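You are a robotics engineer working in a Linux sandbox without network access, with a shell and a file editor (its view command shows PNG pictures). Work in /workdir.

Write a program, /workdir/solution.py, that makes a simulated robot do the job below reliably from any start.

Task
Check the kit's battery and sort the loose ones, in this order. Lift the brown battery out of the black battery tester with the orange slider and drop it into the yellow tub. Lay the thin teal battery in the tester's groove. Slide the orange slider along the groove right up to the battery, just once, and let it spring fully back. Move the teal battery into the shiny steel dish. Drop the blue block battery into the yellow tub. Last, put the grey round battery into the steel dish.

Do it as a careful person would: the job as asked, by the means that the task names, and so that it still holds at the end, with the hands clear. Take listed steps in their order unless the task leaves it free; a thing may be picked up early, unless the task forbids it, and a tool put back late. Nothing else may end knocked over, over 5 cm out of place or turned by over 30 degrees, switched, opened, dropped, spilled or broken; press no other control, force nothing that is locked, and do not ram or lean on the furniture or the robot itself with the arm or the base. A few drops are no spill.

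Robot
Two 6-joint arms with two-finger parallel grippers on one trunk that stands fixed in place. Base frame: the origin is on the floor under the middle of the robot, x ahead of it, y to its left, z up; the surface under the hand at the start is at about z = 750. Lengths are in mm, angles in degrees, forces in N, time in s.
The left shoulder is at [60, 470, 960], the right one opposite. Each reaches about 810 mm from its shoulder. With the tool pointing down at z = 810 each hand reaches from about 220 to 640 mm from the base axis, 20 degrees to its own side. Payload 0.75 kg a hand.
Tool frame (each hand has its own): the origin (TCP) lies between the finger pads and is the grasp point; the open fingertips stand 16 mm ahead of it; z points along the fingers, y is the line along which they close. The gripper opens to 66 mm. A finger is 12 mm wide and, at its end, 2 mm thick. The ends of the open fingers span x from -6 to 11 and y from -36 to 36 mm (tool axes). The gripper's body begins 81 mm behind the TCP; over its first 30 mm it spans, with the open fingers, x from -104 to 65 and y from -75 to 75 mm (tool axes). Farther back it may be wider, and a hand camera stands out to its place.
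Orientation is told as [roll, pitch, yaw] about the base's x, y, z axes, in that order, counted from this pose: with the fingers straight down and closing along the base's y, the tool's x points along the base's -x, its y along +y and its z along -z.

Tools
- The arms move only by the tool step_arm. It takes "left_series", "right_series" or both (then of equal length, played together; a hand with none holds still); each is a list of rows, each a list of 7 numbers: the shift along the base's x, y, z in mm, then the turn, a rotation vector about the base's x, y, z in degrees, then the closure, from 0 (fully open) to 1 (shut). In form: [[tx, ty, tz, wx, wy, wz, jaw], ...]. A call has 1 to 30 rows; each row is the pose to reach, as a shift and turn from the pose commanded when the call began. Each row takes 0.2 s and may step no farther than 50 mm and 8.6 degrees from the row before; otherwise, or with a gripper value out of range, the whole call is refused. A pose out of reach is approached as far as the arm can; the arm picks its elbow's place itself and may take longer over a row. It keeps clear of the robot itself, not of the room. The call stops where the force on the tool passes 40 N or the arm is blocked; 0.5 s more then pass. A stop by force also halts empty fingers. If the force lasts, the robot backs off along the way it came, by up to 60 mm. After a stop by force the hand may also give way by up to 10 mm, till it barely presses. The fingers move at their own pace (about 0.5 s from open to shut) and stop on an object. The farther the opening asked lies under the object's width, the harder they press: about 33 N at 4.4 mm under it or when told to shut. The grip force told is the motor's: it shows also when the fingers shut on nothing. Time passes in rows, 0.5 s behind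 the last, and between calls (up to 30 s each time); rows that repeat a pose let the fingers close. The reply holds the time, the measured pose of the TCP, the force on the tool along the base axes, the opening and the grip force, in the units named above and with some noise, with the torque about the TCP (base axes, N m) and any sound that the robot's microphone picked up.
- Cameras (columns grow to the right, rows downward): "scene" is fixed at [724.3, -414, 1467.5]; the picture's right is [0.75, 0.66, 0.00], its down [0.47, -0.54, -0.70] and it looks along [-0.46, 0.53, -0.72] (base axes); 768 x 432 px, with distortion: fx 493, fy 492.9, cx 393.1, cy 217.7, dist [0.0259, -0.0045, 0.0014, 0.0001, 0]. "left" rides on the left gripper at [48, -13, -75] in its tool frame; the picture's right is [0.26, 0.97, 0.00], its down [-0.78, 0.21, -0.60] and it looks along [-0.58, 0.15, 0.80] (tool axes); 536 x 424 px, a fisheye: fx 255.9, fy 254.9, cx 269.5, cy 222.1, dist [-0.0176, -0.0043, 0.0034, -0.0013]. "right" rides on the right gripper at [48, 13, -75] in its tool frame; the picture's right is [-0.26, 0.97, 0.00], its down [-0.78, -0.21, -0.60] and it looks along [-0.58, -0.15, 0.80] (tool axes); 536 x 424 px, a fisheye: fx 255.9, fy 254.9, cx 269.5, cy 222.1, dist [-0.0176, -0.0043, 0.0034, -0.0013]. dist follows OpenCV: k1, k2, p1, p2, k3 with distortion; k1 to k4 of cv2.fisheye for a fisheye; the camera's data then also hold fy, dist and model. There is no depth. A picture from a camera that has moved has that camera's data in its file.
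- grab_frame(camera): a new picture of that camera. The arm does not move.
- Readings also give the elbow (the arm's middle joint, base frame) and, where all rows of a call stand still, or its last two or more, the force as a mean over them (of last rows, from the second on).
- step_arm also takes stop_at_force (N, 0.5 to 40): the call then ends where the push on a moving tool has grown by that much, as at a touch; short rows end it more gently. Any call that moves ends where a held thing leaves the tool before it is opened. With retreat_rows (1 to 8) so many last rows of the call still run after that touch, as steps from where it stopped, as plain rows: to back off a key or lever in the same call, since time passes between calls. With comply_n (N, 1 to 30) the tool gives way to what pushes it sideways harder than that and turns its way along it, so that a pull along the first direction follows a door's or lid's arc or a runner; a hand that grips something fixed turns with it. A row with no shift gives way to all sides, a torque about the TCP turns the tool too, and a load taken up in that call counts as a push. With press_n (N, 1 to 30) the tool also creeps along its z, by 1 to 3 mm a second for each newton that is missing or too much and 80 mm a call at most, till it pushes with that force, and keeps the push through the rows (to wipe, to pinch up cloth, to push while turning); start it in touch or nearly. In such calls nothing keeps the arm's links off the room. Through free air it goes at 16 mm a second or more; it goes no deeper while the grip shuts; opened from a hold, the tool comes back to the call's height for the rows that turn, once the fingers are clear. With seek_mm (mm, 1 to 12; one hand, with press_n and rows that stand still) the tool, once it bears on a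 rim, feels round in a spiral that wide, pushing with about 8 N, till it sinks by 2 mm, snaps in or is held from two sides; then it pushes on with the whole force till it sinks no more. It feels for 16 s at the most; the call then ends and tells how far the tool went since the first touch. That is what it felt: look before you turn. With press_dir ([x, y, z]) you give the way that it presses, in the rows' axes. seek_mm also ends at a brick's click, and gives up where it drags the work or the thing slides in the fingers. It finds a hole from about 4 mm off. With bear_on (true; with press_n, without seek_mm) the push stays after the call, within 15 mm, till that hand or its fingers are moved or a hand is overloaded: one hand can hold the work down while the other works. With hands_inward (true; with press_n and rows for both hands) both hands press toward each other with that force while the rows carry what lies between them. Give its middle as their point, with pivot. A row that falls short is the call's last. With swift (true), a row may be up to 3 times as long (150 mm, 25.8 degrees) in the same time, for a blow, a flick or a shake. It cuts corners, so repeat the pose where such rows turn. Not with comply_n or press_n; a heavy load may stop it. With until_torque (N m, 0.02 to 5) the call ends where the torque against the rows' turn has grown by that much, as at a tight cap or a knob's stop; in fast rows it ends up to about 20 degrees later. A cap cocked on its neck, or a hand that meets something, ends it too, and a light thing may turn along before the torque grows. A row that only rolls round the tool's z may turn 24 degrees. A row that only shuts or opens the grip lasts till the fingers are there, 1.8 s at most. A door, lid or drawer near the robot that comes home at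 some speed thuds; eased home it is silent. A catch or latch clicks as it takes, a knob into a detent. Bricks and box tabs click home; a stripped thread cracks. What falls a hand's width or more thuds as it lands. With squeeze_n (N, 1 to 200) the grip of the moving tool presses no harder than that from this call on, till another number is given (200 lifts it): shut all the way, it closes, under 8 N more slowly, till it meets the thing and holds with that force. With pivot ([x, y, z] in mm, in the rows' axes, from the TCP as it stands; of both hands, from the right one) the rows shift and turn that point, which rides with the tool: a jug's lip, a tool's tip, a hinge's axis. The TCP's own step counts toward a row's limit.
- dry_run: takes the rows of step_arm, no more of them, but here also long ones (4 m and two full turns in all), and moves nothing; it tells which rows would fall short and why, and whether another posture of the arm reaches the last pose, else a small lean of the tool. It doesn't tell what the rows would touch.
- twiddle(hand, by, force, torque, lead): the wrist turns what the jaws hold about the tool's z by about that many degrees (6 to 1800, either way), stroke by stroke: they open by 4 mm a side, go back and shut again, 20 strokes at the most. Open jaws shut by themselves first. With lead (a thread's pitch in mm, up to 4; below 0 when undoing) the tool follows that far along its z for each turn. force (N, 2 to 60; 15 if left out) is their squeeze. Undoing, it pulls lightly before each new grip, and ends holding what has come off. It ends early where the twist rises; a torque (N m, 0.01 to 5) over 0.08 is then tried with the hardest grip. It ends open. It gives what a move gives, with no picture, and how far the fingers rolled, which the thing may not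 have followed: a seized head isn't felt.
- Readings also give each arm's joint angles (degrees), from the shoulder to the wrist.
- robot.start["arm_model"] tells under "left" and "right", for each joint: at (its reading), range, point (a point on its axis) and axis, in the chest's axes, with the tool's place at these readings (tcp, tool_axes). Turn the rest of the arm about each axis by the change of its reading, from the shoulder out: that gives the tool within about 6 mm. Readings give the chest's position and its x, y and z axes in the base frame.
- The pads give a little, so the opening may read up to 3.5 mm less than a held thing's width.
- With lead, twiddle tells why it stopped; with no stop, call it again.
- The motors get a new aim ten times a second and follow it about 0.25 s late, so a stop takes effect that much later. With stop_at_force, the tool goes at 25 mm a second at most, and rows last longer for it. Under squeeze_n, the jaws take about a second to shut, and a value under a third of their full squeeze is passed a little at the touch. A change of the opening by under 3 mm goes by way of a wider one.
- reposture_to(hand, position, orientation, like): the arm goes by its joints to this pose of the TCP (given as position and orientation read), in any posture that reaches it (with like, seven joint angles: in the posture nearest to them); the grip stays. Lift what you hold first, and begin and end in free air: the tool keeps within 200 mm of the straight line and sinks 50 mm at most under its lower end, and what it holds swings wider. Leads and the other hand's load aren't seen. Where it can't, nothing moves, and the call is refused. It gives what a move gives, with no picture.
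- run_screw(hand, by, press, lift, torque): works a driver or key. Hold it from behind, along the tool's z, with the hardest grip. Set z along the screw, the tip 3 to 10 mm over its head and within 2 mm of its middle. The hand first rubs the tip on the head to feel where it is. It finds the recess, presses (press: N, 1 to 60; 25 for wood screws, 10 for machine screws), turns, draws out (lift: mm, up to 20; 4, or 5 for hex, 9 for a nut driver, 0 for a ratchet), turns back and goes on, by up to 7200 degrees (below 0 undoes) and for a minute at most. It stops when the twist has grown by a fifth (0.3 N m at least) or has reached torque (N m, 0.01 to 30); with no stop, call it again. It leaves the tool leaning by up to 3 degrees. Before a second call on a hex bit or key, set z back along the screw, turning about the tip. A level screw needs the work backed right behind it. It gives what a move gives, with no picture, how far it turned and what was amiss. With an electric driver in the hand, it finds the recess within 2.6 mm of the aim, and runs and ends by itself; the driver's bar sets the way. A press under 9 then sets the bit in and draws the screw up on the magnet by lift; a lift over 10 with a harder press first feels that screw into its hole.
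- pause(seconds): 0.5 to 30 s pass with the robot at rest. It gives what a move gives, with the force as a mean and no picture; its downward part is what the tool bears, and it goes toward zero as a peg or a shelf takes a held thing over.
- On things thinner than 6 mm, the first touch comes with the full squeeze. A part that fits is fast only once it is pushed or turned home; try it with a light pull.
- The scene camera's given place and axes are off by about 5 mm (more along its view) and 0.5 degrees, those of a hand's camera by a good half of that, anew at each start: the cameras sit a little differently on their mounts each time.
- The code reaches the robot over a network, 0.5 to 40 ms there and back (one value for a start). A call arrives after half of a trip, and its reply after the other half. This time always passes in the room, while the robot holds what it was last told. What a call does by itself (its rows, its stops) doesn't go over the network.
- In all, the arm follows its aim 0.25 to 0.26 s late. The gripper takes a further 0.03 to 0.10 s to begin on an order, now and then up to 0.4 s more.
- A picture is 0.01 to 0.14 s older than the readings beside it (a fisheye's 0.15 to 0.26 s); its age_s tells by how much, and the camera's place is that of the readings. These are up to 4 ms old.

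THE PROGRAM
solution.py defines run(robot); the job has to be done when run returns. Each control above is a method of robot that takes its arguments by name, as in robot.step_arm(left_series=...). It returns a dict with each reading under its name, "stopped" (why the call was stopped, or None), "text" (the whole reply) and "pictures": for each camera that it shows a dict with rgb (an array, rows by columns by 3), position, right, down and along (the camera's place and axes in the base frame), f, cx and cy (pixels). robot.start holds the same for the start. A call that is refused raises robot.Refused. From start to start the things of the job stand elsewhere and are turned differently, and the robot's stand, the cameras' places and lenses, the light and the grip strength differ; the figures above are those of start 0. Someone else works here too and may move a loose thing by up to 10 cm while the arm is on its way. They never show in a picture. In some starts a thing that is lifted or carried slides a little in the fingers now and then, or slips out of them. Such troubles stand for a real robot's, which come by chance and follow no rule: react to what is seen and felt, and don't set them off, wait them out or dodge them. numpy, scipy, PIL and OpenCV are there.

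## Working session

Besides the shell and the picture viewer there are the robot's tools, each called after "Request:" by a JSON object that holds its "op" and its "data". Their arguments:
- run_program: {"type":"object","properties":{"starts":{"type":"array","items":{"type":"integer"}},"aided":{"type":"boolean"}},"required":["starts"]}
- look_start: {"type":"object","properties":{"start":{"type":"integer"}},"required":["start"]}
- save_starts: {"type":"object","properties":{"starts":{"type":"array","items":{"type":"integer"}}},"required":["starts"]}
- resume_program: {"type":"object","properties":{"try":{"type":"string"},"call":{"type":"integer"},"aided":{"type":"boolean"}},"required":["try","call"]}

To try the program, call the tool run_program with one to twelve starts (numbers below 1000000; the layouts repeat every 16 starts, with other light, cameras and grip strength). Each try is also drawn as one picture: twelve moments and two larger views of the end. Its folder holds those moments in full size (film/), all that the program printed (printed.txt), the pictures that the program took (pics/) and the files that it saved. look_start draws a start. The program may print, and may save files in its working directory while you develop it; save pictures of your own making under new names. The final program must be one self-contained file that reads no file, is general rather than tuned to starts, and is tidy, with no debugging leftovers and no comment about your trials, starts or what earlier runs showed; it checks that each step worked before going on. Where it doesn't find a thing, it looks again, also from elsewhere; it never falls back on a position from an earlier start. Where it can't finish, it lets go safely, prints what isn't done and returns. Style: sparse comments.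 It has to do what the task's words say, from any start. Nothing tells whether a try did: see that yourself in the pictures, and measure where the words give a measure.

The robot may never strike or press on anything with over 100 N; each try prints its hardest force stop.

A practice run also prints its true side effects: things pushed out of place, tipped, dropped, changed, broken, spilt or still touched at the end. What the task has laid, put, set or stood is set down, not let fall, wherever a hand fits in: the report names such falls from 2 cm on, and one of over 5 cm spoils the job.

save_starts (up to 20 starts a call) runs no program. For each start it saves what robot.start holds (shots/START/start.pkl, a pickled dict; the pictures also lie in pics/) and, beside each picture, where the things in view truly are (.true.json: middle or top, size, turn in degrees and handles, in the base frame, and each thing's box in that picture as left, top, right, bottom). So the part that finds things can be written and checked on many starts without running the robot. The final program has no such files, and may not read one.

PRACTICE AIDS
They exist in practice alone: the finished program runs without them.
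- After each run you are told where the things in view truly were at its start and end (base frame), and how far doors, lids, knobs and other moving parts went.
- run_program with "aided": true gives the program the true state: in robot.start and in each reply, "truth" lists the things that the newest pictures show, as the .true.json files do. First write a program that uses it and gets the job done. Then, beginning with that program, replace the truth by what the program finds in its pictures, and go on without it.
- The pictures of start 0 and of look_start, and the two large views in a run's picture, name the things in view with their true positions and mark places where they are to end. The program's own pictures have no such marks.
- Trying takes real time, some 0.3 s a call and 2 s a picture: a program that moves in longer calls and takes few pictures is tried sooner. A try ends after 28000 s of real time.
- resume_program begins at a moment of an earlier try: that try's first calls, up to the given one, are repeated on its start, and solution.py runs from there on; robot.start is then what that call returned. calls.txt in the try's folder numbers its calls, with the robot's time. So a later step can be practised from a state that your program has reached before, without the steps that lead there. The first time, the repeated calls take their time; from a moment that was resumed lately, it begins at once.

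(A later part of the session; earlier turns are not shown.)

```bash
cd /workdir; ls; wc -l src/*.py; cat src/a_geometry.py src/b_shapes.py
```

```text
dev
pics
runs
shots
solution.py
src
start0
  170 src/a_geometry.py
  159 src/b_shapes.py
  276 src/c_vision.py
  240 src/d_arm.py
  229 src/e_bench.py
  315 src/f_job.py
 1389 total
"""Check the kit's battery in the tester and sort the loose batteries.

The arms are soft and their readings are off by degrees, so each hand is first
calibrated on the tester, and every grasp and set-down is steered by the hand's
own camera.  Lengths are in mm, angles in degrees, poses are 4 x 4 matrices.
"""
import itertools
import math
from functools import cached_property

import cv2
import numpy as np
from scipy.optimize import least_squares
from scipy.spatial.transform import Rotation

BENCH = 750.0
TRAVEL_HEIGHT = 118.0
WORK_AREA = ((170, 700), (-450, 520))
STAND = ((-300, -700, 0), (195, 700, 835))
UP = np.array([0.0, 0.0, 1.0])
FINGERS_DOWN = np.diag([-1.0, 1.0, -1.0, 1.0])


class Trouble(Exception):
    """The job cannot go on."""


class Slipped(Exception):
    """What a hand held has left it."""


# ---------------------------------------------------------------- geometry

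def unit(v):
    return v / (np.linalg.norm(v, axis=-1, keepdims=True) + 1e-12)


def ramp(x, low, high):
    return np.clip((x - low) / (high - low), 0, 1)


def wrap(angle, period=360):
    return (angle + period / 2) % period - period / 2


def ticks(reach, step):
    return np.arange(-(reach // step), reach // step + 1) * step


def frame(place=(0, 0, 0), turn=(0, 0, 0)):
    pose = np.eye(4)
    pose[:3, :3] = cv2.Rodrigues(np.radians(np.array(turn, float)))[0]
    pose[:3, 3] = place
    return pose


def spin(x=0, y=0, z=0):
    return frame(turn=(x, y, z))


def shift(x=0, y=0, z=0):
    return frame((x, y, z))


def inverse(pose):
    back = np.eye(4)
    back[:3, :3] = pose[:3, :3].T
    back[:3, 3] = -pose[:3, :3].T @ pose[:3, 3]
    return back


def apply(pose, points):
    return np.asarray(points) @ pose[:3, :3].T + pose[:3, 3]


def turn_of(pose):
    return Rotation.from_matrix(pose[:3, :3]).as_rotvec(degrees=True)


def difference(goal, pose):
    """The shift and the turn that lead from pose to goal, in their common axes."""
    return np.r_[goal[:3, 3] - pose[:3, 3], turn_of(goal @ inverse(pose))]


def distance(goal, pose):
    step = difference(goal, pose)
    return max(np.linalg.norm(step[:3]), 1.5 * np.linalg.norm(step[3:]))


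def moved(pose, step):
    result = spin(*step[3:]) @ pose
    result[:3, 3] = pose[:3, 3] + step[:3]
    return result


def heading(pose):
    return np.degrees(np.arctan2(pose[1, 0], pose[0, 0]))


def level(pose):
    return frame(pose[:3, 3], (0, 0, heading(pose)))


def gap(a, b):
    return np.hypot(*(a[:2, 3] - b[:2, 3]))


def stepped(pose, steps, points):
    """Where points of a body get to with each step (x, y, turn) in the plane of its pose."""
    x, y, turn = np.array(steps, float).T[..., None]
    a, b, c = np.reshape(points, (-1, 3)).T
    cos, sin = np.cos(np.radians(turn)), np.sin(np.radians(turn))
    return apply(pose, np.stack([x + cos * a - sin * b, y + sin * a + cos * b, c + 0 * x], -1))


def corners(low, high, radius=0.0):
    """The corners of a box, rounded off by the radius."""
    low, high = np.array(low, float), np.array(high, float)
    around = unit(np.array([d for d in itertools.product((0, 1), repeat=3) if any(d)], float))
    reach = (high - low) / 2 - radius + radius * (around if radius else around[:1])
    signs = np.array(list(itertools.product((-1, 1), repeat=3)))
    return ((low + high) / 2 + signs[:, None] * reach).reshape(-1, 3)


def along(start, end, spacing, inset=0.0):
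    """Points on a line, and the line's direction at each."""
    start, end = np.array(start, float), np.array(end, float)
    length = np.linalg.norm(end - start)
    count = max(1, int((length - 2 * inset) / spacing))
    at = inset + (np.arange(count) + 0.5) / count * (length - 2 * inset)
    way = (end - start) / length
    return start + at[:, None] * way, np.tile(way, (count, 1))


def wireframe(vertices, spacing):
    """Points on the edges of a body whose eight corners are listed like those of a box."""
    lines = [along(vertices[i], vertices[i | bit], spacing)[0]
             for i in range(8) for bit in (1, 2, 4) if not i & bit]
    return np.vstack(lines + [vertices])


def silhouette(points, eye):
    """Those corners of a convex body that form its outline as seen from the eye."""
    rays = points - eye
    ahead = unit(unit(rays).mean(0))
    side = unit(np.cross(ahead, (0.31, 0.53, 0.07)))
    flat = rays @ np.array([side, np.cross(ahead, side)]).T / np.maximum(rays @ ahead, 1e-3)[:, None]
    return points[cv2.convexHull(np.float32(1000 * flat), returnPoints=False).ravel()]


def outline(points, eye, spacing):
    ring = silhouette(points, eye)
    sides = [along(a, b, spacing, 0.7) for a, b in zip(ring, np.roll(ring, -1, 0))
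             if np.linalg.norm(b - a) > 4]
    return np.vstack([s[0] for s in sides]), np.vstack([s[1] for s in sides])


def behind(points, eye, low, high):
    """Which points a box hides from the eye."""
    rays = eye - points + 1e-9
    a, b = (np.array(low) - points) / rays, (np.array(high) - points) / rays
    enter, leave = np.minimum(a, b).max(1), np.maximum(a, b).min(1)
    return (enter < leave) & (leave > 0)


def box_distance(points, low, high):
    beyond = np.maximum(np.array(low) - points, points - np.array(high))
    return np.linalg.norm(np.maximum(beyond, 0), axis=-1) + np.minimum(beyond.max(-1), 0)


# ------------------------------------------------------------------ shapes
# parts:  convex bodies by colour, with the width of the ring that sets them off
# edges:  (colour, points, directions, a point inside) as seen from an eye
# solids: boxes to keep clear of
# least:  the score from which a fit counts
# leeway: how far a fit may stray from a first guess, along and about the shape's axes

class Block:
    period, least = 180, 0.25
    leeway = (8, 8, 2, 1, 1, 8)

    def __init__(self, colour, size, radius=1.0):
        self.colour, self.size = colour, np.array(size, float)
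        self.rest = self.size[2] / 2
        self.body = corners(-self.size / 2, self.size / 2, radius)
        self.parts = [(colour, self.body, 6)]
        self.solids = [(-self.size / 2, self.size / 2)]
        self.skin = wireframe(corners(*self.solids[0]), 6)

    def edges(self, eye):
        return [(self.colour, *outline(self.body, eye, 1.5), np.zeros(3))]


class Cell(Block):
    """A round battery that lies along its x axis."""

    def __init__(self, colour, length, diameter, least):
        super().__init__(colour, (length, diameter, diameter))
        self.half, self.least = length / 2 - 0.8, least
        self.body = np.array([(x, self.rest * np.cos(a), self.rest * np.sin(a))
                              for x in (-self.half, self.half) for a in np.arange(12) * np.pi / 6])
        self.parts = [(colour, self.body, 5)]

    def edges(self, eye, far_rim=False):
        """Three pieces of each flank, both ends, and on demand the far rim of an end that faces the eye."""
        facing = np.arctan2(eye[2], eye[1])
        spread = np.arccos(min(1, self.rest / np.hypot(eye[1], eye[2])))
        share = np.linspace(-1, 1, 8)
        pieces = [((k + 0.45 * share) * self.half / 1.5, facing + side * spread + 0 * share, (1, 0))
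                  for side in (-1, 1) for k in (-1, 0, 1)]
        pieces += [(end * self.half + 0 * share, facing + 0.6 * spread * share, (0, 1)) for end in (-1, 1)]
        if far_rim and abs(eye[0]) > self.half + 8:
            pieces.append((np.sign(eye[0]) * self.half + 0 * share, facing + np.pi + 0.8 * share, (0, 1)))
        return [(self.colour, np.c_[x, self.rest * np.cos(a), self.rest * np.sin(a)],
                 np.c_[straight + 0 * a, -bent * np.sin(a), bent * np.cos(a)], np.zeros(3))
                for x, a, (straight, bent) in pieces]


class Bin(Block):
    """An open box; if its outside mirrors the bench, only its mouth stands out."""

    def __init__(self, colour, size, wall, mirrors=False):
        super().__init__(colour, size, 0)
        self.period = 90 if size[0] == size[1] else 180
        x, y, z = self.size / 2
        self.look = corners((-x, -y, z if mirrors else -z), (x, y, z))
        self.parts = [(colour, self.look, 9)]
        self.floor, self.base = wall - z, self.solids[0]
        self.solids = [((-x, -y, -z), (wall - x, y, z)), ((x - wall, -y, -z), (x, y, z)),
                       ((-x, -y, -z), (x, wall - y, z)), ((-x, y - wall, -z), (x, y, z))]

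    def edges(self, eye):
        return [(self.colour, *outline(self.look, eye, 3), self.look.mean(0))]


class Tester:
    """Its origin is the middle of the groove's floor; x runs from the slider to the post."""
    period, least = 360, 0.25
    leeway = (10, 10, 6, 2, 2, 6)
    rest, floor = 14.0, 0.0
    size = np.array([96.0, 48.0, 32.0])
    base = ((-49, -14, -14), (47, 34, 0))
    slider = ((-38.3, -8.15, 0.5), (-28.3, 8.15, 18.3))
    post = ((28.7, -9.5, 0), (36.5, 9.5, 13.6))
    load = ((-26, -8, 0), (26, 8, 15))
    ridge, room, travel = 5.5, 28.0, 12.5
    display = np.array([(x, y, 0.36) for x in (-10.2, 36.2) for y in (15.4, 29.63)])
    housing = corners(*base, 2.1)
    knob = corners(*slider, 1.8)
    body = np.vstack([housing, knob])
    parts = [('dark', housing, 6), ('pale', display, 3), ('orange', knob, 4)]
    solids = [base, slider, post]

    def edges(self, eye):
        found = []
        for colour, body, spacing, screens in (
                ('pale', self.display, 1.5, (self.post, self.load, self.slider)),
                ('dark', self.housing, 2.5, (self.post, self.load, self.slider)),
                ('orange', self.knob, 1.0, (self.load,))):
            points, ways = outline(body, eye, spacing)
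            keep = points[:, 2] > -7
            for low, high in screens:
                keep &= ~behind(points, eye, np.array(low) - 1, np.array(high) + 1)
            found.append((colour, points[keep], ways[keep], body.mean(0)))
        return found


class Fingers:
    """The two fingers at an opening, in the tool's frame."""
    widest = 66.0
    tip = np.array([2.6, 0.0, 16.5])
    wedge = np.array([(7.4, 0, 16.6), (7.4, 2.9, 16.6), (-2.15, 0, 16.6), (-2.15, 2.9, 16.6),
                      (20, 5, -45), (20, 29, -45), (-26, 6, -52), (-26, 30, -52)])
    knuckle = np.array([(x, y, z) for y in (5, 28) for x, z in
                        ((14, -22), (26, -30), (32, -38), (32, -72), (-30, -72), (-26, -52))])
    palm = np.vstack([wireframe(corners((-104, -75, -111), (65, 75, -81)), 15),
                      wireframe(corners((25, -35, -81), (70, 35, -66)), 15)])
    hull = np.vstack([palm, corners((-2, -36, 16), (7, 36, 17))])
    finger = np.vstack([wireframe(wedge, 5), knuckle])

    def __init__(self, opening):
        self.sides = [lambda points, s=s: (np.array(points) + (0, opening / 2, 0)) * (1, s, 1)
                      for s in (-1, 1)]
        self.bodies = [side(body) for side in self.sides for body in (self.wedge, self.knuckle)]
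        self.skin = np.vstack([side(self.finger) for side in self.sides])

    def edges(self, eye):
        lines = (((7.42, 2.87, 16.6), (12.3, 13.1, -7.4)), ((7.42, 0, 16.6), (-2.14, 0, 16.6)),
                 ((-2.14, 0, 16.6), (-12.7, 2.9, -13.4)))
        return [('dark', *along(*side(line), 1.3, 1.8), side((2, 4, 0)))
                for side in self.sides for line in lines]


TESTER = Tester()
KNOB = Block('orange', np.ptp(TESTER.slider, axis=0), 1.8)
TUB = Bin('yellow', (90, 90, 70), 2)
DISH = Bin('steel', (110, 85, 16), 1.5, mirrors=True)
HOLDERS = ('tub', 'dish', 'tester')
SHAPES = {
    'tester': [TESTER],
    'tub': [TUB],
    'dish': [DISH],
    'brown battery': [Cell('brown', 50.5, 14.4, 0.22)],
    'teal battery': [Cell('teal', 44.5, 10.5, 0.22)],
    'grey battery': [Cell('grey', 50.5, 14.4, 0.32)],
    'block battery': [Block('blue', size) for size in ((26.5, 17.5, 44), (44, 26.5, 17.5), (44, 17.5, 26.5))],
}


class Thing:
    def __init__(self, shape, pose, score=1.0):
        self.shape, self.pose, self.score = shape, pose, score

    @property
    def place(self):
        return self.pose[:3, 3]

    def local(self, points):
        return apply(inverse(self.pose), points)

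    def covers(self, point, margin=0):
        low, high = np.array(self.shape.base)[:, :2]
        return box_distance(self.local(point)[..., :2], low, high) < -margin



def by_score(thing):
    return thing.score
```

```bash
cd /workdir; cat src/c_vision.py
```

```text
# ------------------------------------------------------------------ vision

# Colours as soft limits (from no to yes) on View.hues: logarithms of the colour
# ratios and of the brightness, all taken relative to the wood of the bench.
COLOURS = {
    'dark': (('light', -0.3, -0.7),),
    'pale': (('light', -0.6, -0.3),),
    'orange': (('red', 0.2, 0.4), ('blue', -0.05, -0.25), ('light', -1.2, -0.9)),
    'yellow': (('blue', -0.3, -0.6), ('red', 0.3, 0.2), ('red', -0.45, -0.3)),
    'steel': (('blue', 0.03, 0.1), ('blue', 0.45, 0.3), ('red', -0.35, -0.25), ('light', -1.4, -1.0)),
    'brown': (('red', 0.04, 0.14), ('red', 0.55, 0.42), ('blue', -0.2, -0.1), ('light', -0.1, -0.3)),
    'teal': (('red', -0.1, -0.22), ('green', 0.02, 0.14), ('blue', -0.07, 0.02), ('blue', 0.4, 0.28),
             ('light', 0.0, -0.25)),
    'grey': (('blue', 0.07, 0.18), ('blue', 0.55, 0.4), ('red', -0.2, -0.1), ('light', -0.9, -0.6)),
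    'blue': (('blue', 0.27, 0.45), ('red', -1.2, -0.9)),
}
# Mixes of red, green and blue that step down across a colour's border.
CONTRASTS = {
    'dark': (-0.33, -0.33, -0.33), 'pale': (0.33, 0.33, 0.33), 'orange': (1, -0.5, -0.5),
    'yellow': (0.5, 0.5, -1), 'steel': (-1, 0, 1), 'blue': (-0.5, -0.3, 0.8),
}
# These colours keep their hue in light and shade, so their borders are sought in the hue alone.
BY_HUE = ('steel', 'blue')


def pick_out(image, pixels):
    pixels = np.float32(pixels)
    return cv2.remap(image, pixels[..., 0], pixels[..., 1], cv2.INTER_LINEAR)


def camera_pose(picture):
    left, _, right = np.linalg.svd(np.array([picture[k] for k in ('right', 'down', 'along')], float).T)
    pose = frame(picture['position'])
    pose[:3, :3] = left @ right
    return pose


class View:
    """A picture, the camera's pose, and which pixels show the room."""

    def __init__(self, picture, pose):
        self.lens, self.pose = picture, pose
        self.raw = cv2.GaussianBlur(np.float32(picture['rgb']), (0, 0), 0.6)
        self.seen = np.zeros(self.raw.shape[:2], np.float32)
        self.seen[3:-3, 3:-3] = 1
        if picture.get('model') == 'fisheye':
            rows, columns = np.indices(self.seen.shape)
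            self.seen[np.hypot(columns - picture['cx'], rows - picture['cy']) > picture['f']] = 0
        self.maps = {}

    def project(self, points):
        x, y, z = np.moveaxis(apply(inverse(self.pose), points), -1, 0)
        k = list(self.lens.get('dist', ())) + [0] * 5
        if self.lens.get('model') == 'fisheye':
            r = np.hypot(x, y) + 1e-9
            t = np.minimum(np.arctan2(r, z), 1.6)
            scale = t * np.polyval([k[3], k[2], k[1], k[0], 1], t * t) / r
            u, v = x * scale, y * scale
        else:
            a, b = np.clip([x, y] / np.maximum(z, 1), -1.5, 1.5)
            r = a * a + b * b
            scale = np.polyval([k[4], k[1], k[0], 1], r)
            u = a * scale + 2 * k[2] * a * b + k[3] * (r + 2 * a * a)
            v = b * scale + 2 * k[3] * a * b + k[2] * (r + 2 * b * b)
        return np.stack([self.lens['f'] * u + self.lens['cx'],
                         self.lens.get('fy', self.lens['f']) * v + self.lens['cy']], -1)

    def cover(self, body, margin):
        """The pixels that a convex body covers."""
        ring = silhouette(body, self.pose[:3, 3])
        steps = np.linspace(0, 1, 8, endpoint=False)[:, None]
        border = ring[:, None] + (np.roll(ring, -1, 0) - ring)[:, None] * steps
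        mask = np.zeros(self.seen.shape, np.uint8)
        cv2.fillPoly(mask, [np.int32(np.round(self.project(border.reshape(-1, 3))))], 1)
        return cv2.dilate(mask, np.ones((2 * margin + 1,) * 2, np.uint8)) > 0

    def hide(self, body, margin=3):
        self.seen[self.cover(body, margin)] = 0

    def shows(self, thing):
        """The share of a thing's outline that is in sight."""
        points, _ = outline(apply(thing.pose, thing.shape.body), self.pose[:3, 3], 3)
        return float(pick_out(self.seen, self.project(points)[None]).mean())

    def grid(self, middle, reach, step):
        """The pixels of a level square of points around the middle."""
        x, y = np.meshgrid(ticks(reach, step), ticks(reach, step))
        return self.project(np.stack([x, y, 0 * x], -1) + middle)

    @cached_property
    def balanced(self):
        x, y = np.meshgrid(*(np.arange(*span, 6.0) for span in WORK_AREA))
        pixels = self.project(np.stack([x, y, 0 * x + BENCH], -1))
        area = np.abs(np.linalg.det(np.stack(np.gradient(pixels, axis=(0, 1)), -1)))
        weight = (area * pick_out(self.seen, pixels)).ravel()
        samples = pick_out(self.raw, pixels).reshape(-1, 3) + 8
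        weight *= (samples.mean(1) > 70) & (samples[:, 2] > 0.55 * samples[:, 1])
        if weight.sum() == 0:
            return self.raw / 170
        chosen = np.searchsorted(np.cumsum(weight), np.linspace(0.001, 0.999, 999) * weight.sum())
        level = samples[chosen].mean(1, keepdims=True)
        wood = np.median(samples[chosen] / level, 0) * np.median(level)
        return np.float32((self.raw + 8) / wood)

    @cached_property
    def hues(self):
        red, green, blue = np.moveaxis(np.log(self.balanced + 1e-3), -1, 0)
        return {'red': red - green, 'blue': blue - green, 'green': 2 * green - red - blue,
                'light': np.log(self.balanced.mean(2) + 1e-3)}

    def colour(self, name):
        if name not in self.maps:
            self.maps[name] = np.float32(np.prod([ramp(self.hues[k], *span) for k, *span in COLOURS[name]], 0))
        return self.maps[name]

    @cached_property
    def clutter(self):
        """How surely each pixel shows something other than the bare bench."""
        tint = np.maximum(np.abs(self.hues['red']), np.abs(self.hues['blue']))
        return np.float32(np.maximum(ramp(tint, 0.1, 0.2), ramp(self.hues['light'], -0.55, -0.85)))

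    def match(self, shape, near, reach, headings=None):
        """The best fit by colour of a shape that stands level within reach of a point."""
        near = np.array(near, float)
        eye = self.pose[:3, 3] - near
        step = max(1.0, min(shape.size[:2]) / 30)
        if headings is None:
            headings = np.arange(0, shape.period, 7.5)

        def shadow(body, angle):
            points = apply(spin(z=angle), body)
            stretch = eye[2] / np.maximum(eye[2] - points[:, 2:], 0.3 * eye[2])
            return (eye[:2] + (points[:, :2] - eye[:2]) * stretch) / step

        half = int(max(np.abs(shadow(shape.body, a)).max() for a in headings) + 10 / step)
        span = int(reach / step)
        pixels = self.grid(near, (half + span + 0.5) * step, step)
        seen = pick_out(self.seen, pixels)
        layers = [pick_out(self.colour(part[0]), pixels) * seen for part in shape.parts]
        best = Thing(shape, frame(near), -1.0)
        for angle in headings:
            score = 0
            for layer, (_, body, ring) in zip(layers, shape.parts):
                inside = np.zeros((2 * half + 1,) * 2, np.uint8)
                hull = cv2.convexHull(np.int32(np.round(16 * (shadow(body, angle) + half))))
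                cv2.fillConvexPoly(inside, hull, 1, shift=4)
                away = cv2.distanceTransform(1 - inside, cv2.DIST_L2, 3) * step
                for sign, mask in ((1, inside), (-1, (away > step) & (away <= ring + step))):
                    mask = np.float32(mask / max(1, mask.sum()))
                    shown = cv2.matchTemplate(seen, mask, cv2.TM_CCORR)
                    score += sign * cv2.matchTemplate(layer, mask, cv2.TM_CCORR) / np.maximum(shown, 0.65)
            score = score / len(layers)
            row, column = np.unravel_index(score.argmax(), score.shape)
            if score[row, column] > best.score:
                place = near + (step * (column - span), step * (row - span), 0)
                best = Thing(shape, frame(place, (0, 0, angle)), float(score[row, column]))
        return best

    def candidates(self, shape, middle, reach, floor=BENCH):
        """Matches at the likeliest patches of a shape's colour, the best first."""
        step = 3.0
        centre = np.r_[middle[:2], floor + shape.rest]
        pixels = self.grid(centre, reach, step)
        colour, body, _ = shape.parts[-1]
        layer = pick_out(self.colour(colour) * self.seen, pixels)
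        scale = np.ptp(body, axis=0)[:2].min() / step
        blobs = cv2.GaussianBlur(layer, (0, 0), 0.35 * scale) - cv2.GaussianBlur(layer, (0, 0), 1.2 * scale)
        found = []
        for _ in range(10):
            row, column = np.unravel_index(blobs.argmax(), blobs.shape)
            if blobs[row, column] < 0.06:
                break
            place = centre + (step * (column - len(blobs) // 2), step * (row - len(blobs) // 2), 0)
            cv2.circle(blobs, (int(column), int(row)), int(max(shape.size[:2]) / 2 / step), 0, -1)
            if all(low < value < high for value, (low, high) in zip(place, WORK_AREA)):
                found.append(self.match(shape, place, max(shape.size[:2]) / 2))
        return sorted(found, key=by_score, reverse=True)

    @cached_property
    def slopes(self):
        """The change per pixel of brightness and hue, to the right and downward."""
        image = np.float32(np.dstack([self.hues['light'], 1.5 * self.hues['red'], 1.5 * self.hues['blue']]))
        return [cv2.Sobel(image, -1, *order, scale=1 / 8) for order in ((1, 0), (0, 1))]

    def rate_cell(self, shape, pose, steps, by_colour):
        """How well a cell's outline and its colour fit after each of the steps."""
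        pieces = shape.edges(apply(inverse(pose), self.pose[:3, 3]), far_rim=not by_colour)
        points, ways = (np.array([piece[k] for piece in pieces]) for k in (1, 2))
        normals = unit(self.project(apply(pose, points + 0.1 * ways)) - self.project(apply(pose, points)))
        normals = normals[..., ::-1] * (1, -1)

        def sample(local, *images):
            pixels = self.project(stepped(pose, steps, local))
            return [pick_out(image, pixels).reshape(len(steps), *local.shape[:-1], -1) for image in images]

        def share(local):
            seen, colour = sample(local, self.seen, self.colour(shape.colour))
            return (seen * colour).mean((1, 2, 3)) / np.maximum(seen.mean((1, 2, 3)), 0.5)

        seen, rightward, downward = sample(points, self.seen, *self.slopes)
        slope = seen * (rightward * normals[..., :1] + downward * normals[..., 1:])
        shown = seen.mean((2, 3))
        strength = np.linalg.norm(slope.mean(2), axis=2) / np.maximum(shown, 0.3)
        edges = (shown * strength / (strength + 0.06)).sum(1) / np.maximum(shown.sum(1), 4)
        if not by_colour:
            return edges, np.ones(len(steps))
        flanks, ends = points[:6, ::3], points[6:, ::3]
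        return edges, (share(np.vstack([flanks * (1, k, k) for k in (0.25, 0.7)]))
                       - share(np.vstack([flanks * (1, 1.45, 1.45), ends * (1.12, 1, 1)])))

    def settle(self, shape, pose, reach=(8, 6, 9), pitch=(4, 0.5, 1.5), penalty=None, by_colour=True):
        """Moves a cell (along, across, turn) to where it fits best."""
        step = np.zeros(3)
        for spans, pitches in ((reach, pitch), ((min(8, reach[0]), 0, 0), (0.5, 1, 1)),
                               (np.minimum(reach, (1, 1, 2)), (0.5, 0.25, 0.5))):
            steps = step + np.array(list(itertools.product(*map(ticks, spans, pitches))))
            edges, tint = self.rate_cell(shape, pose, steps, by_colour)
            edges -= penalty(steps) if penalty else 0
            best = np.argmax(edges + 0.4 * tint)
            step = steps[best]
        return Thing(shape, pose @ frame((*step[:2], 0), (0, 0, step[2])), edges[best] * tint[best])

    def fit(self, guess):
        """Makes a match by colour exact."""
        if isinstance(guess.shape, Cell):
            return self.settle(guess.shape, guess.pose)
        fit = self.refine(guess.shape, guess.pose, guess.shape.leeway)
        return Thing(fit.shape, fit.pose, fit.score * guess.score)

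    def trace(self, shape, pose, reach):
        """The shape's visible edge points, and where the picture has them."""
        found = []
        offsets = np.arange(-reach - 1, reach + 1.1, 0.5)
        for colour, points, ways, inner in shape.edges(apply(inverse(pose), self.pose[:3, 3])):
            if len(points) == 0:
                continue
            pixels = self.project(apply(pose, points))
            normals = unit(self.project(apply(pose, points + 0.1 * ways)) - pixels)[:, ::-1] * (1, -1)
            normals *= np.sign(((pixels - self.project(apply(pose, inner))) * normals).sum(1))[:, None]
            lines = pixels[:, None] + offsets[:, None] * normals[:, None]
            profile = pick_out(self.balanced, lines)
            profile = (np.log(profile + 0.1) if colour in BY_HUE else profile) @ np.float32(CONTRASTS[colour])
            drop = (profile[:, :-2] - profile[:, 2:]) * (pick_out(self.seen, lines)[:, 1:-1] > 0.99)
            k = 1 + (drop * (1 - 0.5 * (offsets[1:-1] / reach) ** 2))[:, 1:-1].argmax(1)
            before, peak, after = (drop[np.arange(len(k)), k + i] for i in (-1, 0, 1))
            fine = np.clip((before - after) / np.minimum(2 * (before - 2 * peak + after), -1e-6), -1, 1)
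            spots = pixels + (offsets[k + 1] + fine / 2)[:, None] * normals
            shown = pick_out(self.seen, pixels[None])[0] > 0.99
            found.append([a[shown] for a in (points, spots, normals, ramp(peak, 0.015, 0.05))])
        return [np.concatenate(column) for column in zip(*found)]

    def refine(self, shape, start, doubt, reaches=(7, 5, 3, 2, 2)):
        """Fits a pose to the picture's edges; doubt is its leeway along and about its own axes.

        The score is the share of the visible outline that lies on an edge.
        """
        step, share = np.zeros(6), 0.0
        prior = 1 / np.array(doubt, float) ** 2
        for reach in reaches:
            points, spots, normals, strength = self.trace(shape, start @ frame(step[:3], step[3:]), reach)
            if strength.sum() < 10:
                return Thing(shape, start, 0.0)

            def misses(s):
                return ((self.project(apply(start @ frame(s[:3], s[3:]), points)) - spots) * normals).sum(1)

            for _ in range(3):
                miss = misses(step)
                slopes = np.array([misses(step + e) - miss for e in 1e-3 * np.eye(6)]) * 1e3
                weight = strength / (1 + (miss / max(0.5, reach / 3)) ** 2)
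                step = step - np.linalg.solve(slopes * weight @ slopes.T + np.diag(prior),
                                              slopes @ (weight * miss) + prior * step)
            share = np.mean(strength * (np.abs(misses(step)) < 1.2))
        return Thing(shape, start @ frame(step[:3], step[3:]), share)
```

```bash
cd /workdir; cat src/d_arm.py src/e_bench.py
```

```text
# --------------------------------------------------------------------- arm

def eased(rows):
    share = np.linspace(0, 1, int(rows) + 2)[1:]
    return share * share * (3 - 2 * share)


def in_hand(tool, thing):
    """The thing as a load, in the tool's frame; a cell's turn about its axis is left out."""
    pose = inverse(tool) @ thing.pose
    if isinstance(thing.shape, Cell):
        pose[:3, 1] = unit(np.cross(-UP, pose[:3, 0]))
        pose[:3, 2] = np.cross(pose[:3, 0], pose[:3, 1])
    return Thing(thing.shape, pose)


class Arm:
    """A chain of six joints with a gripper and a camera.

    angles are as read; offsets are what has to be added to get the true ones.
    """
    hinges = np.eye(3)[[2, 1, 1, 2, 1, 2]]
    limits = np.array([(-130, -30, 30, -80, 18, -165), (130, 77, 155, 80, 120, 165)])
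    backlash = np.array([0.13, 1.2, 0.42, 0.22, 0.25, 0.17])

    def __init__(self, robot, side):
        self.robot, self.side = robot, side
        model = robot.start['arm_model'][side]
        points = np.array([model['point'][k] for k in (1, 3, 5)] + [model['tcp']], float)
        self.shoulder = points[0] + robot.start['chest position']
        self.links = np.linalg.norm(np.diff(points, axis=0), axis=1)
        self.offsets, self.lead = np.zeros(6), np.zeros(6)
        self.closure, self.load, self.calibrated = 0.0, None, False
        self.read(robot.start)
        self.mount = inverse(self.pose) @ camera_pose(robot.start['pictures'][side])

    def read(self, reply):
        pose = frame(reply[self.side + '_position'])
        pose[:3, :3] = Rotation.from_euler('xyz', reply[self.side + '_orientation'], degrees=True).as_matrix()
        self.angles = self.solve(pose @ FINGERS_DOWN)
        self.opening = reply[self.side + '_gripper_width']
        self.lift_force = reply[self.side + '_ft_force'][2]

    @property
    def pose(self):
        return self.forward(self.angles + self.offsets)

    def forward(self, angles):
        upper, fore, hand = self.links
        pose = frame(self.shoulder)
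        for hinge, angle, length in zip(self.hinges, angles, (0, upper, fore, 0, 0, hand)):
            pose = pose @ frame(turn=angle * hinge) @ shift(z=length)
        return pose

    def solve(self, pose):
        upper, fore, hand = self.links
        x, y, z = pose[:3, 3] - hand * pose[:3, 2] - self.shoulder
        bend = math.acos(min(1, (x * x + y * y + z * z - upper ** 2 - fore ** 2) / (2 * upper * fore)))
        lift = math.atan2(math.hypot(x, y), z) - math.atan2(fore * math.sin(bend), upper + fore * math.cos(bend))
        swing = math.atan2(y, x)
        wrist = spin(y=-math.degrees(lift + bend)) @ spin(z=-math.degrees(swing)) @ pose
        return np.degrees([swing, lift, bend, math.atan2(wrist[1, 2], wrist[0, 2]),
                           math.acos(np.clip(wrist[2, 2], -1, 1)), math.atan2(wrist[2, 1], -wrist[2, 0])])

    def effort(self, pose):
        """How awkward a pose of the tool is; infinite if it is out of reach."""
        angles = self.solve(pose) - self.offsets
        if np.any(angles < self.limits[0]) or np.any(angles > self.limits[1]):
            return np.inf
        straight = np.maximum(0, (50, 35) - angles[[2, 4]]) / (16, 10)
        return 16 * (1 + pose[2, 2]) + straight @ straight + (angles[5] / 150) ** 2

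    def stance(self, point, lean=0, side=0, turn=0):
        """A pose of the tool at a point, its tips leaning away from the shoulder."""
        x, y, _ = point - self.shoulder
        return (frame(point, (0, 0, np.degrees(np.arctan2(y, x)))) @ spin(y=-lean) @ spin(x=side)
                @ spin(z=turn) @ FINGERS_DOWN)

    def vantage(self, point, distance, lean=0, side=0, turn=0):
        """A pose within reach from which the camera sees the point."""
        for farther in range(0, 400, 50):
            for more in range(0, 41 - lean, 5):
                pose = self.lifted(self.stance(point, lean + more, side, turn) @ shift(-15, 0, -distance - farther))
                if np.isfinite(self.effort(pose)) and self.solve(pose)[2] > 42:
                    return pose
        return None

    def above(self, goal, height):
        """A pose over the goal, leaning so that the big joints need not reverse on the way down."""
        outward = unit((goal[:3, 3] - self.shoulder) * (1, 1, 0))
        return moved(goal, height * np.r_[UP, 0.086 * np.cross(outward, UP) + 0.06 * outward])

    def high_above(self, goal):
        return self.lifted(self.above(goal, self.lifted(goal)[2, 3] - goal[2, 3]))

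    def lifted(self, pose):
        """The pose, raised till the hand and its load pass over all that stands on the bench.

        It is drawn in where the elbow would come near to straight.
        """
        bodies = [Fingers.hull] + ([apply(self.load.pose, self.load.shape.body)] if self.load else [])
        lowest = min(apply(pose, body)[:, 2].min() for body in bodies)
        pose = shift(z=max(0, BENCH + TRAVEL_HEIGHT - lowest)) @ pose
        x, y, z = pose[:3, 3] - self.links[2] * pose[:3, 2] - self.shoulder
        reach = np.sqrt(max(1, (0.95 * self.links[:2].sum()) ** 2 - z * z))
        inward = min(0, reach / np.hypot(x, y) - 1)
        return shift(inward * x, inward * y) @ pose

    def send(self, rows):
        reply = self.robot.step_arm(**{self.side + '_series': [[*map(float, row), self.closure] for row in rows]})
        self.read(reply)
        if self.load and self.opening < 3.5:
            self.load = None
            raise Slipped
        return not reply['stopped']

    def follow(self, path, pressing=False):
        """Leads the joints along a path, each as far ahead as its friction holds it back."""
        path = [angles - self.offsets for angles in path]
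        while path:
            at, command = self.angles, self.angles + self.lead
            origin, rows = self.forward(command), [np.zeros(6)]
            while path and len(rows) < 24 and np.linalg.norm(rows[-1][3:]) < 130:
                angles = path.pop(0)
                driven = np.abs(angles - at) > (0.03, 0.04, 0.05, 0.1, 0.1, 0.15)
                command = np.where(driven, angles + np.sign(angles - at) * self.backlash, command)
                at = np.where(driven, angles, at)
                row = difference(self.forward(command), origin)
                parts = int(np.max(np.linalg.norm((row - rows[-1]).reshape(2, 3), axis=1) / (48, 8.3))) + 1
                rows += list(np.linspace(rows[-1], row, parts + 1)[1:])
            finished = self.send((rows[1:] + rows[-1:])[:30])
            self.lead = command - (self.angles if pressing and finished else at)
            if not finished:
                return

    def distance_to(self, goal):
        return distance(goal, self.pose)

    def aim(self, goal, pace=12, pressing=False):
        start = self.pose
        step = difference(goal, start)
        rows = max(np.linalg.norm(step[:3]) / pace, np.linalg.norm(step[3:]) / 4)
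        self.follow([self.solve(moved(start, share * step)) for share in eased(rows)], pressing)

    def glide(self, goal, tolerance):
        for _ in range(3):
            if self.distance_to(goal) > tolerance:
                self.aim(goal, 14)

    def rise(self):
        if self.lifted(self.pose)[2, 3] > self.pose[2, 3] + 50:
            self.aim(shift(z=25) @ self.pose, 5)
        self.glide(self.lifted(self.pose), 12)

    def travel(self, goal, tolerance=14):
        """Goes up, across and down."""
        high = self.lifted(goal)
        if gap(goal, self.pose) > 15 or np.linalg.norm(difference(goal, self.pose)[3:]) > 10:
            for pace in (28, 14, 8):
                self.rise()
                start, end = self.angles + self.offsets, self.solve(high)
                rows = max(np.linalg.norm((high - self.pose)[:3, 3]), 5.5 * np.abs(end - start).max()) / pace
                self.follow([self.solve(self.lifted(self.forward(start + share * (end - start))))
                             for share in eased(rows)])
                if self.distance_to(high) < 35:
                    break
            else:
                raise Trouble(f'the {self.side} arm is blocked')
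        self.glide(goal, tolerance)

    def give(self, newtons):
        """How far below a surface the command has to lie for the soft arm to press that hard."""
        return newtons * (np.hypot(*(self.pose[:2, 3] - self.shoulder[:2])) / 640) ** 2

    def touch_down(self, goal):
        """Lowers the hand till it rests on something; tells how far above the goal that is."""
        self.aim(self.above(goal, 14), 6)
        free, step = self.lift_force, self.give(6)
        for depth in np.arange(step - 1, 10, step):
            self.aim(self.above(goal, -depth), 3, pressing=True)
            height = self.pose[2, 3] - goal[2, 3]
            if self.lift_force > free + 4 or height + depth > 2.5:
                break
        return height

    def stroke(self, way, newtons):
        """Moves level along a way while bearing down."""
        start = shift(z=-self.give(newtons)) @ self.pose
        self.follow([self.solve(shift(*share * way) @ start) for share in eased(np.linalg.norm(way) / 2)], True)

    def grip(self, opening):
        closure = float(np.clip(1 - opening / Fingers.widest, 0, 1))
        if closure != self.closure:
            self.closure = closure
            self.send(np.zeros((3, 6)))

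    def look(self):
        picture = self.robot.grab_frame(camera=self.side)['pictures'][self.side]
        view = View(picture, self.pose @ self.mount)
        for body in Fingers(self.opening).bodies:
            view.hide(apply(self.pose, body), 3 if self.calibrated else 10)
        if self.load:
            self.sight_load(view)
            view.hide(apply(self.pose @ self.load.pose, self.load.shape.body), 5)
        return view

    def sight_load(self, view):
        """Sees how far a cell has slid along between the fingers."""
        shape, pose = self.load.shape, self.pose @ self.load.pose
        if isinstance(shape, Cell):
            stayed, slid = (view.settle(shape, pose, (reach, 1.5, 3), (0.5, 0.25, 1), by_colour=False,
                                        penalty=lambda steps: np.abs(steps) @ (0.003, 0.008, 0.002))
                            for reach in (1, 14))
            if slid.score > stayed.score + 0.06:
                self.load.pose = self.load.pose @ shift(x=(inverse(pose) @ slid.pose)[0, 3])

    def sight_fingers(self, view):
        """The camera's mount as the open fingers show it."""
        fit = View(view.lens, self.mount).refine(Fingers(Fingers.widest), np.eye(4),
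                                                 (5, 5, 5, 0.1, 0.1, 0.1), (20, 20, 12, 6, 3, 2))
        return fit.score, inverse(fit.pose) @ self.mount

    def fit_offsets(self, sights, guess):
        """Finds the offsets under which all sights show one tester that stands level on the bench."""
        def tester(x):
            return frame((x[6], x[7], BENCH + TESTER.rest), (0, 0, x[8]))

        def misses(x):
            seen = [difference(self.forward(angles + x[:6]) @ self.mount @ sight, tester(x)) for angles, sight in sights]
            return np.r_[np.ravel(np.array(seen) / (0.8, 0.8, 0.8, 0.5, 0.5, 0.3)),
                         x[:6] / 2, (x[6:8] - guess[:2, 3]) / 12]

        angles, sight = sights[-1]
        last = self.forward(angles + self.offsets) @ self.mount @ sight
        fit = least_squares(misses, np.r_[self.offsets, last[:2, 3], heading(last)])
        if np.abs(fit.fun[:6 * len(sights)]).max() < 4:
            self.offsets, self.calibrated = fit.x[:6], True
        return tester(fit.x)


# ------------------------------------------------------------------- bench

def cheapest(options, extra):
    """The option (cost, ...) whose cost is least once the extra is added."""
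    best = (np.inf,)
    for cost, *option in sorted(options, key=lambda option: option[0]):
        if cost >= best[0]:
            break
        total = cost + extra(*option)
        if total < best[0]:
            best = (total, *option)
    return best


def approach_gap(shape, in_groove):
    """How wide the fingers stand before they take a thing; in the groove they land on its ridges."""
    return shape.size[1] + 4.5 if in_groove else release_gap(shape, False)


def release_gap(shape, in_groove):
    """How wide the fingers open to let go; in the groove they must not pinch its outer sides."""
    return 28 if in_groove else shape.size[1] + (8 if isinstance(shape, Cell) else 14)


class Bench:
    """What is known about the things on the bench, and where a hand fits among them."""

    def __init__(self):
        self.things, self.failed, self.view = {}, [], None

    def holder(self, point):
        """The name of the tub, dish or tester that a point lies over, if any."""
        return next((name for name in HOLDERS if name in self.things and self.things[name].covers(point)), None)

    def floor_under(self, point):
        holder = self.things.get(self.holder(point))
        return holder.place[2] + holder.shape.floor if holder else BENCH

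    def contents(self, holder):
        return [name for name, thing in self.things.items() if name not in HOLDERS and self.holder(thing.place) == holder]

    def holds(self, target, name):
        thing, holder = self.things[name], self.things[target]
        if target == 'tester':
            x, y, _ = holder.local(thing.place)
            askew = abs(wrap(heading(thing.pose) - heading(holder.pose), 180))
            return abs(x) + thing.shape.size[0] / 2 < TESTER.room + 3 and abs(y) < 3 and askew < 6
        return bool(holder.covers(apply(thing.pose, thing.shape.body), -2.5).all())

    def note(self, name, thing):
        """Notes where a thing is now; what it holds has moved along."""
        old = self.things.get(name, thing)
        turn = heading(old.pose) + wrap(heading(thing.pose) - heading(old.pose), thing.shape.period)
        pose = frame(thing.place, (0, 0, turn))
        for other in self.contents(name):
            self.things[other].pose = pose @ inverse(old.pose) @ self.things[other].pose
        self.things[name] = Thing(thing.shape, pose, thing.score)
        return True

    def spot(self, name, near, reach):
        """Looks for a thing in the newest view, near a point, and notes where it is."""
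        loose, found = name not in HOLDERS, []
        for shape, floor in itertools.product(SHAPES[name], [BENCH] + [BENCH + TESTER.rest] * loose):
            for guess in self.view.candidates(shape, near, reach, floor)[:3]:
                if guess.score > 0.15 and (not loose or self.may_lie(guess, floor)):
                    found.append(self.view.fit(guess))
                    found[-1].score *= ramp(self.view.shows(found[-1]), 0.3, 0.85) if loose else 1
        best = max(found, key=by_score, default=None)
        if best and best.score > best.shape.least:
            return self.note(name, best)
        if name not in self.things or not isinstance(SHAPES[name][0], Cell):
            return False
        return any(holder in self.things and gap(self.things[holder].pose, self.things[name].pose) < 100 and look(name)
                   for holder, look in (('dish', self.spot_in_dish), ('tester', self.spot_in_groove)))

    def may_lie(self, guess, floor):
        holder = self.holder(guess.place)
        gleaming = holder == 'dish' and guess.shape.colour == 'grey'
        return holder != 'tub' and not gleaming and (holder == 'tester') == (floor > BENCH)

    def spot_in_groove(self, name):
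        shape = SHAPES[name][0]
        if shape.colour == 'grey' or not self.track('tester'):
            return False
        fit = self.view.settle(shape, self.things['tester'].pose @ shift(z=shape.rest), (8, 1, 0), (1, 0.5, 1),
                               lambda steps: 0.02 * np.maximum(0, np.abs(steps[:, 0]) + shape.half - TESTER.room))
        return fit.score > max(0.6 * shape.least, 0.7 * self.view.settle(shape, fit.pose).score) and self.note(name, fit)

    def spot_in_dish(self, name):
        """Goes by the outline alone, as the dish's gleam drowns colours."""
        if not self.track('dish'):
            return False
        shape, dish = SHAPES[name][0], self.things['dish']
        others = [self.things[other] for other in self.contents('dish') if other != name]
        axis = np.outer(np.linspace(-1, 1, 5), (shape.half, 0, 0))

        def settle(start, *search):
            def penalty(steps):
                points = stepped(start, steps, axis)
                free = dish.covers(points, 3).all(1) & dish.covers(points[:, 1:-1], shape.rest).all(1)
                for other in others:
                    free &= box_distance(other.local(points), *other.shape.solids[0]).min(1) > shape.rest - 3
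                return 1.0 - free
            return self.view.settle(shape, start, *search, penalty=penalty, by_colour=False)

        starts = [dish.pose @ frame((0, 0, DISH.floor + shape.rest), (0, 0, turn)) for turn in range(0, 180, 30)]
        best = max((settle(settle(start, (35, 50, 12), (7, 1, 6)).pose) for start in starts), key=by_score)
        return best.score > 0.5 and self.note(name, best)

    def track(self, name):
        """Checks in the newest view that a thing is still where it was, and notes that more exactly."""
        thing = self.things[name]
        shape, floor = thing.shape, BENCH if name in HOLDERS else self.floor_under(thing.place)
        known = frame((*thing.place[:2], floor + shape.rest), (0, 0, heading(thing.pose)))
        if isinstance(shape, Cell):
            if self.holds('tester', name):
                return self.spot_in_groove(name)
            fit = self.view.settle(shape, known)
            return fit.score > 0.8 * shape.least and self.note(name, fit)
        guess = self.view.match(shape, known[:3, 3], 12, [heading(known)])
        fit = max((self.view.refine(shape, pose, shape.leeway) for pose in (known, guess.pose)), key=by_score)
        return guess.score > 0.12 and fit.score > 0.5 and self.note(name, fit)

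    def update(self, name):
        """Follows a thing in the newest view, also if someone has moved it or its holder."""
        holder = self.holder(self.things[name].place)
        if name not in HOLDERS and holder:
            self.update(holder)
        return self.track(name) or self.spot(name, self.things[name].place, 130)

    def crowding(self, points, floor, but):
        """The cost of passing near other things with these points."""
        room = np.inf
        for name, thing in self.things.items():
            if name != but and np.hypot(*(thing.place - points[0])[:2]) < 220:
                local = thing.local(points)
                room = min([room] + [box_distance(local, low, high).min() for low, high in thing.shape.solids
                                     if thing.place[2] + high[2] > floor + 2])
        return np.inf if room < 1.5 else (max(0, 9 - room) / 3) ** 2

    def hand_crowding(self, tool, opening, floor, but):
        """The cost of a hand's nearness to things, to the robot's stand and to poses that have failed."""
        points = apply(tool, np.vstack([Fingers(opening).skin, Fingers.palm]))
        to_stand = box_distance(points, *STAND).min()
        if to_stand < 0 or points[-len(Fingers.palm):, 2].min() < BENCH + 35:
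            return np.inf
        repeats = sum(distance(tool, pose) < 12 for pose in self.failed)
        return self.crowding(points, floor, but) + 3 * ramp(to_stand, 30, 0) + 4 * repeats

    def litter(self, points, seen):
        """The share of these points at which the newest view shows something besides the bench."""
        pixels = self.view.project(points)[None]
        return float(np.mean(pick_out(self.view.clutter, pixels) * pick_out(seen, pixels)))

    def grasps(self, arm, name, leans):
        """For each lean along the thing, the best (cost, pose of the tool) to take it with."""
        thing = self.things[name]
        in_groove, on_bench = self.holds('tester', name), self.holder(thing.place) is None
        shape, opening = thing.shape, approach_gap(thing.shape, in_groove)
        floor = thing.place[2] - shape.rest + TESTER.ridge * in_groove
        tips = np.array([(x, s * (opening / 2 + 2.9), 16.5) for x in (-2.2, 7.4) for s in (-1, 1)])
        landing = np.array([(x, s * (opening / 2 + y), 12) for x in range(-6, 13, 2)
                            for y in range(-1, 8, 2) for s in (-1, 1)])
        seen = self.view.seen * ~self.view.cover(apply(thing.pose, shape.body), 3)
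        offsets = (0, -5, 5, -10, 10) if isinstance(shape, Cell) else (0,)

        def extra(pose):
            spots = np.c_[apply(pose, landing)[:, :2], np.full(len(landing), floor + 4)]
            return self.hand_crowding(pose, opening, floor, name) + 40 * on_bench * self.litter(spots, seen)

        for lean in leans:
            options = []
            for turn, offset, roll in itertools.product((0, 180), offsets, (0, -7, 7, -14, 14)):
                pose = (thing.pose @ shift(x=offset) @ spin(z=turn) @ spin(x=roll) @ spin(y=lean)
                        @ FINGERS_DOWN @ shift(*(7.5 * UP - Fingers.tip)))
                pose = pose @ shift(z=max(0, floor - apply(pose, tips)[:, 2].min()) / pose[2, 2])
                turning = abs(arm.solve(pose)[5] - arm.angles[5]) / 180
                options.append((arm.effort(pose) + (offset / 8) ** 2 + (roll / 9) ** 2 + turning, pose))
            yield cheapest(options, extra)

    def resting_places(self, shape, target):
        """(cost, pose) of the ways in which a thing may lie at its target."""
        if target == 'tester':
            for x, turn in itertools.product((0, -3, 3), (0, 180)):
                yield abs(x) / 6, self.things[target].pose @ frame((x, 0, shape.rest + TESTER.ridge - 1), (0, 0, turn))
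        elif target == 'dish':
            dish = self.things[target]
            for x, y, turn in itertools.product(range(-30, 31, 10), range(-20, 21, 10), range(0, 360, 30)):
                pose = frame((x, y, DISH.floor + shape.rest), (0, 0, turn))
                if np.all(np.abs(apply(pose, shape.body)[:, :2]) < DISH.size[:2] / 2 - 8):
                    in_the_way = ramp(abs(pose[:2, 1] @ (x, y)), 18, 0)
                    yield 2 * in_the_way, dish.pose @ pose
        else:
            patch = np.array([(x, y, 0) for x in range(-40, 41, 8) for y in range(-40, 41, 8)])
            for x, y in itertools.product(range(260, 560, 20), range(-240, 241, 20)):
                spots = patch + (x, y, BENCH + 2)
                cost = self.crowding(spots, BENCH, None) + 60 * self.litter(spots, self.view.seen)
                cost += (np.hypot(x - 60, abs(y) + 470) / 600) ** 12 if target == 'relay' else 0
                for turn in (90, 270) * bool(np.isfinite(cost)):
                    yield cost, frame((x, y, BENCH + shape.rest), (0, 0, turn))

    def set_down(self, arm, name, load, target):
        """The best (cost, pose of the tool) to let go of a load at."""
        options = []
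        if target == 'tub':
            tub = self.things[target]
            for depth, lean, turn in itertools.product((20, 5, -10, -25), range(0, 51, 10), range(-90, 91, 30)):
                point = tub.place + (TUB.size[2] / 2 - depth) * UP
                pose = arm.stance(point, lean, 0, turn) @ shift(*-load.place)
                options.append((arm.effort(pose) + (20 - depth) / 15, pose))
        else:
            rolls = (0, -10, 10, -20, 20, -28, 28) if isinstance(load.shape, Cell) else (0,)
            for (cost, rest), roll in itertools.product(self.resting_places(load.shape, target), rolls):
                pose = rest @ spin(x=roll) @ inverse(load.pose)
                options.append((arm.effort(pose) + cost + (roll / (5 if target == 'tester' else 14)) ** 2, pose))
        floor = BENCH + TESTER.rest * (target == 'tester')

        def extra(pose):
            turning = abs(arm.solve(pose)[5] - arm.angles[5]) / 180
            return (self.hand_crowding(pose, release_gap(load.shape, target == 'tester'), floor, name) + turning
                    + self.crowding(apply(pose @ load.pose, load.shape.skin), floor, name))

        return cheapest(options, extra)

    def plan_put(self, arm, name, load, goals):
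        """The best (cost, goal) among goals that are given with their surcharges."""
        return cheapest(goals, lambda goal: self.set_down(arm, name, load, goal)[0])
```

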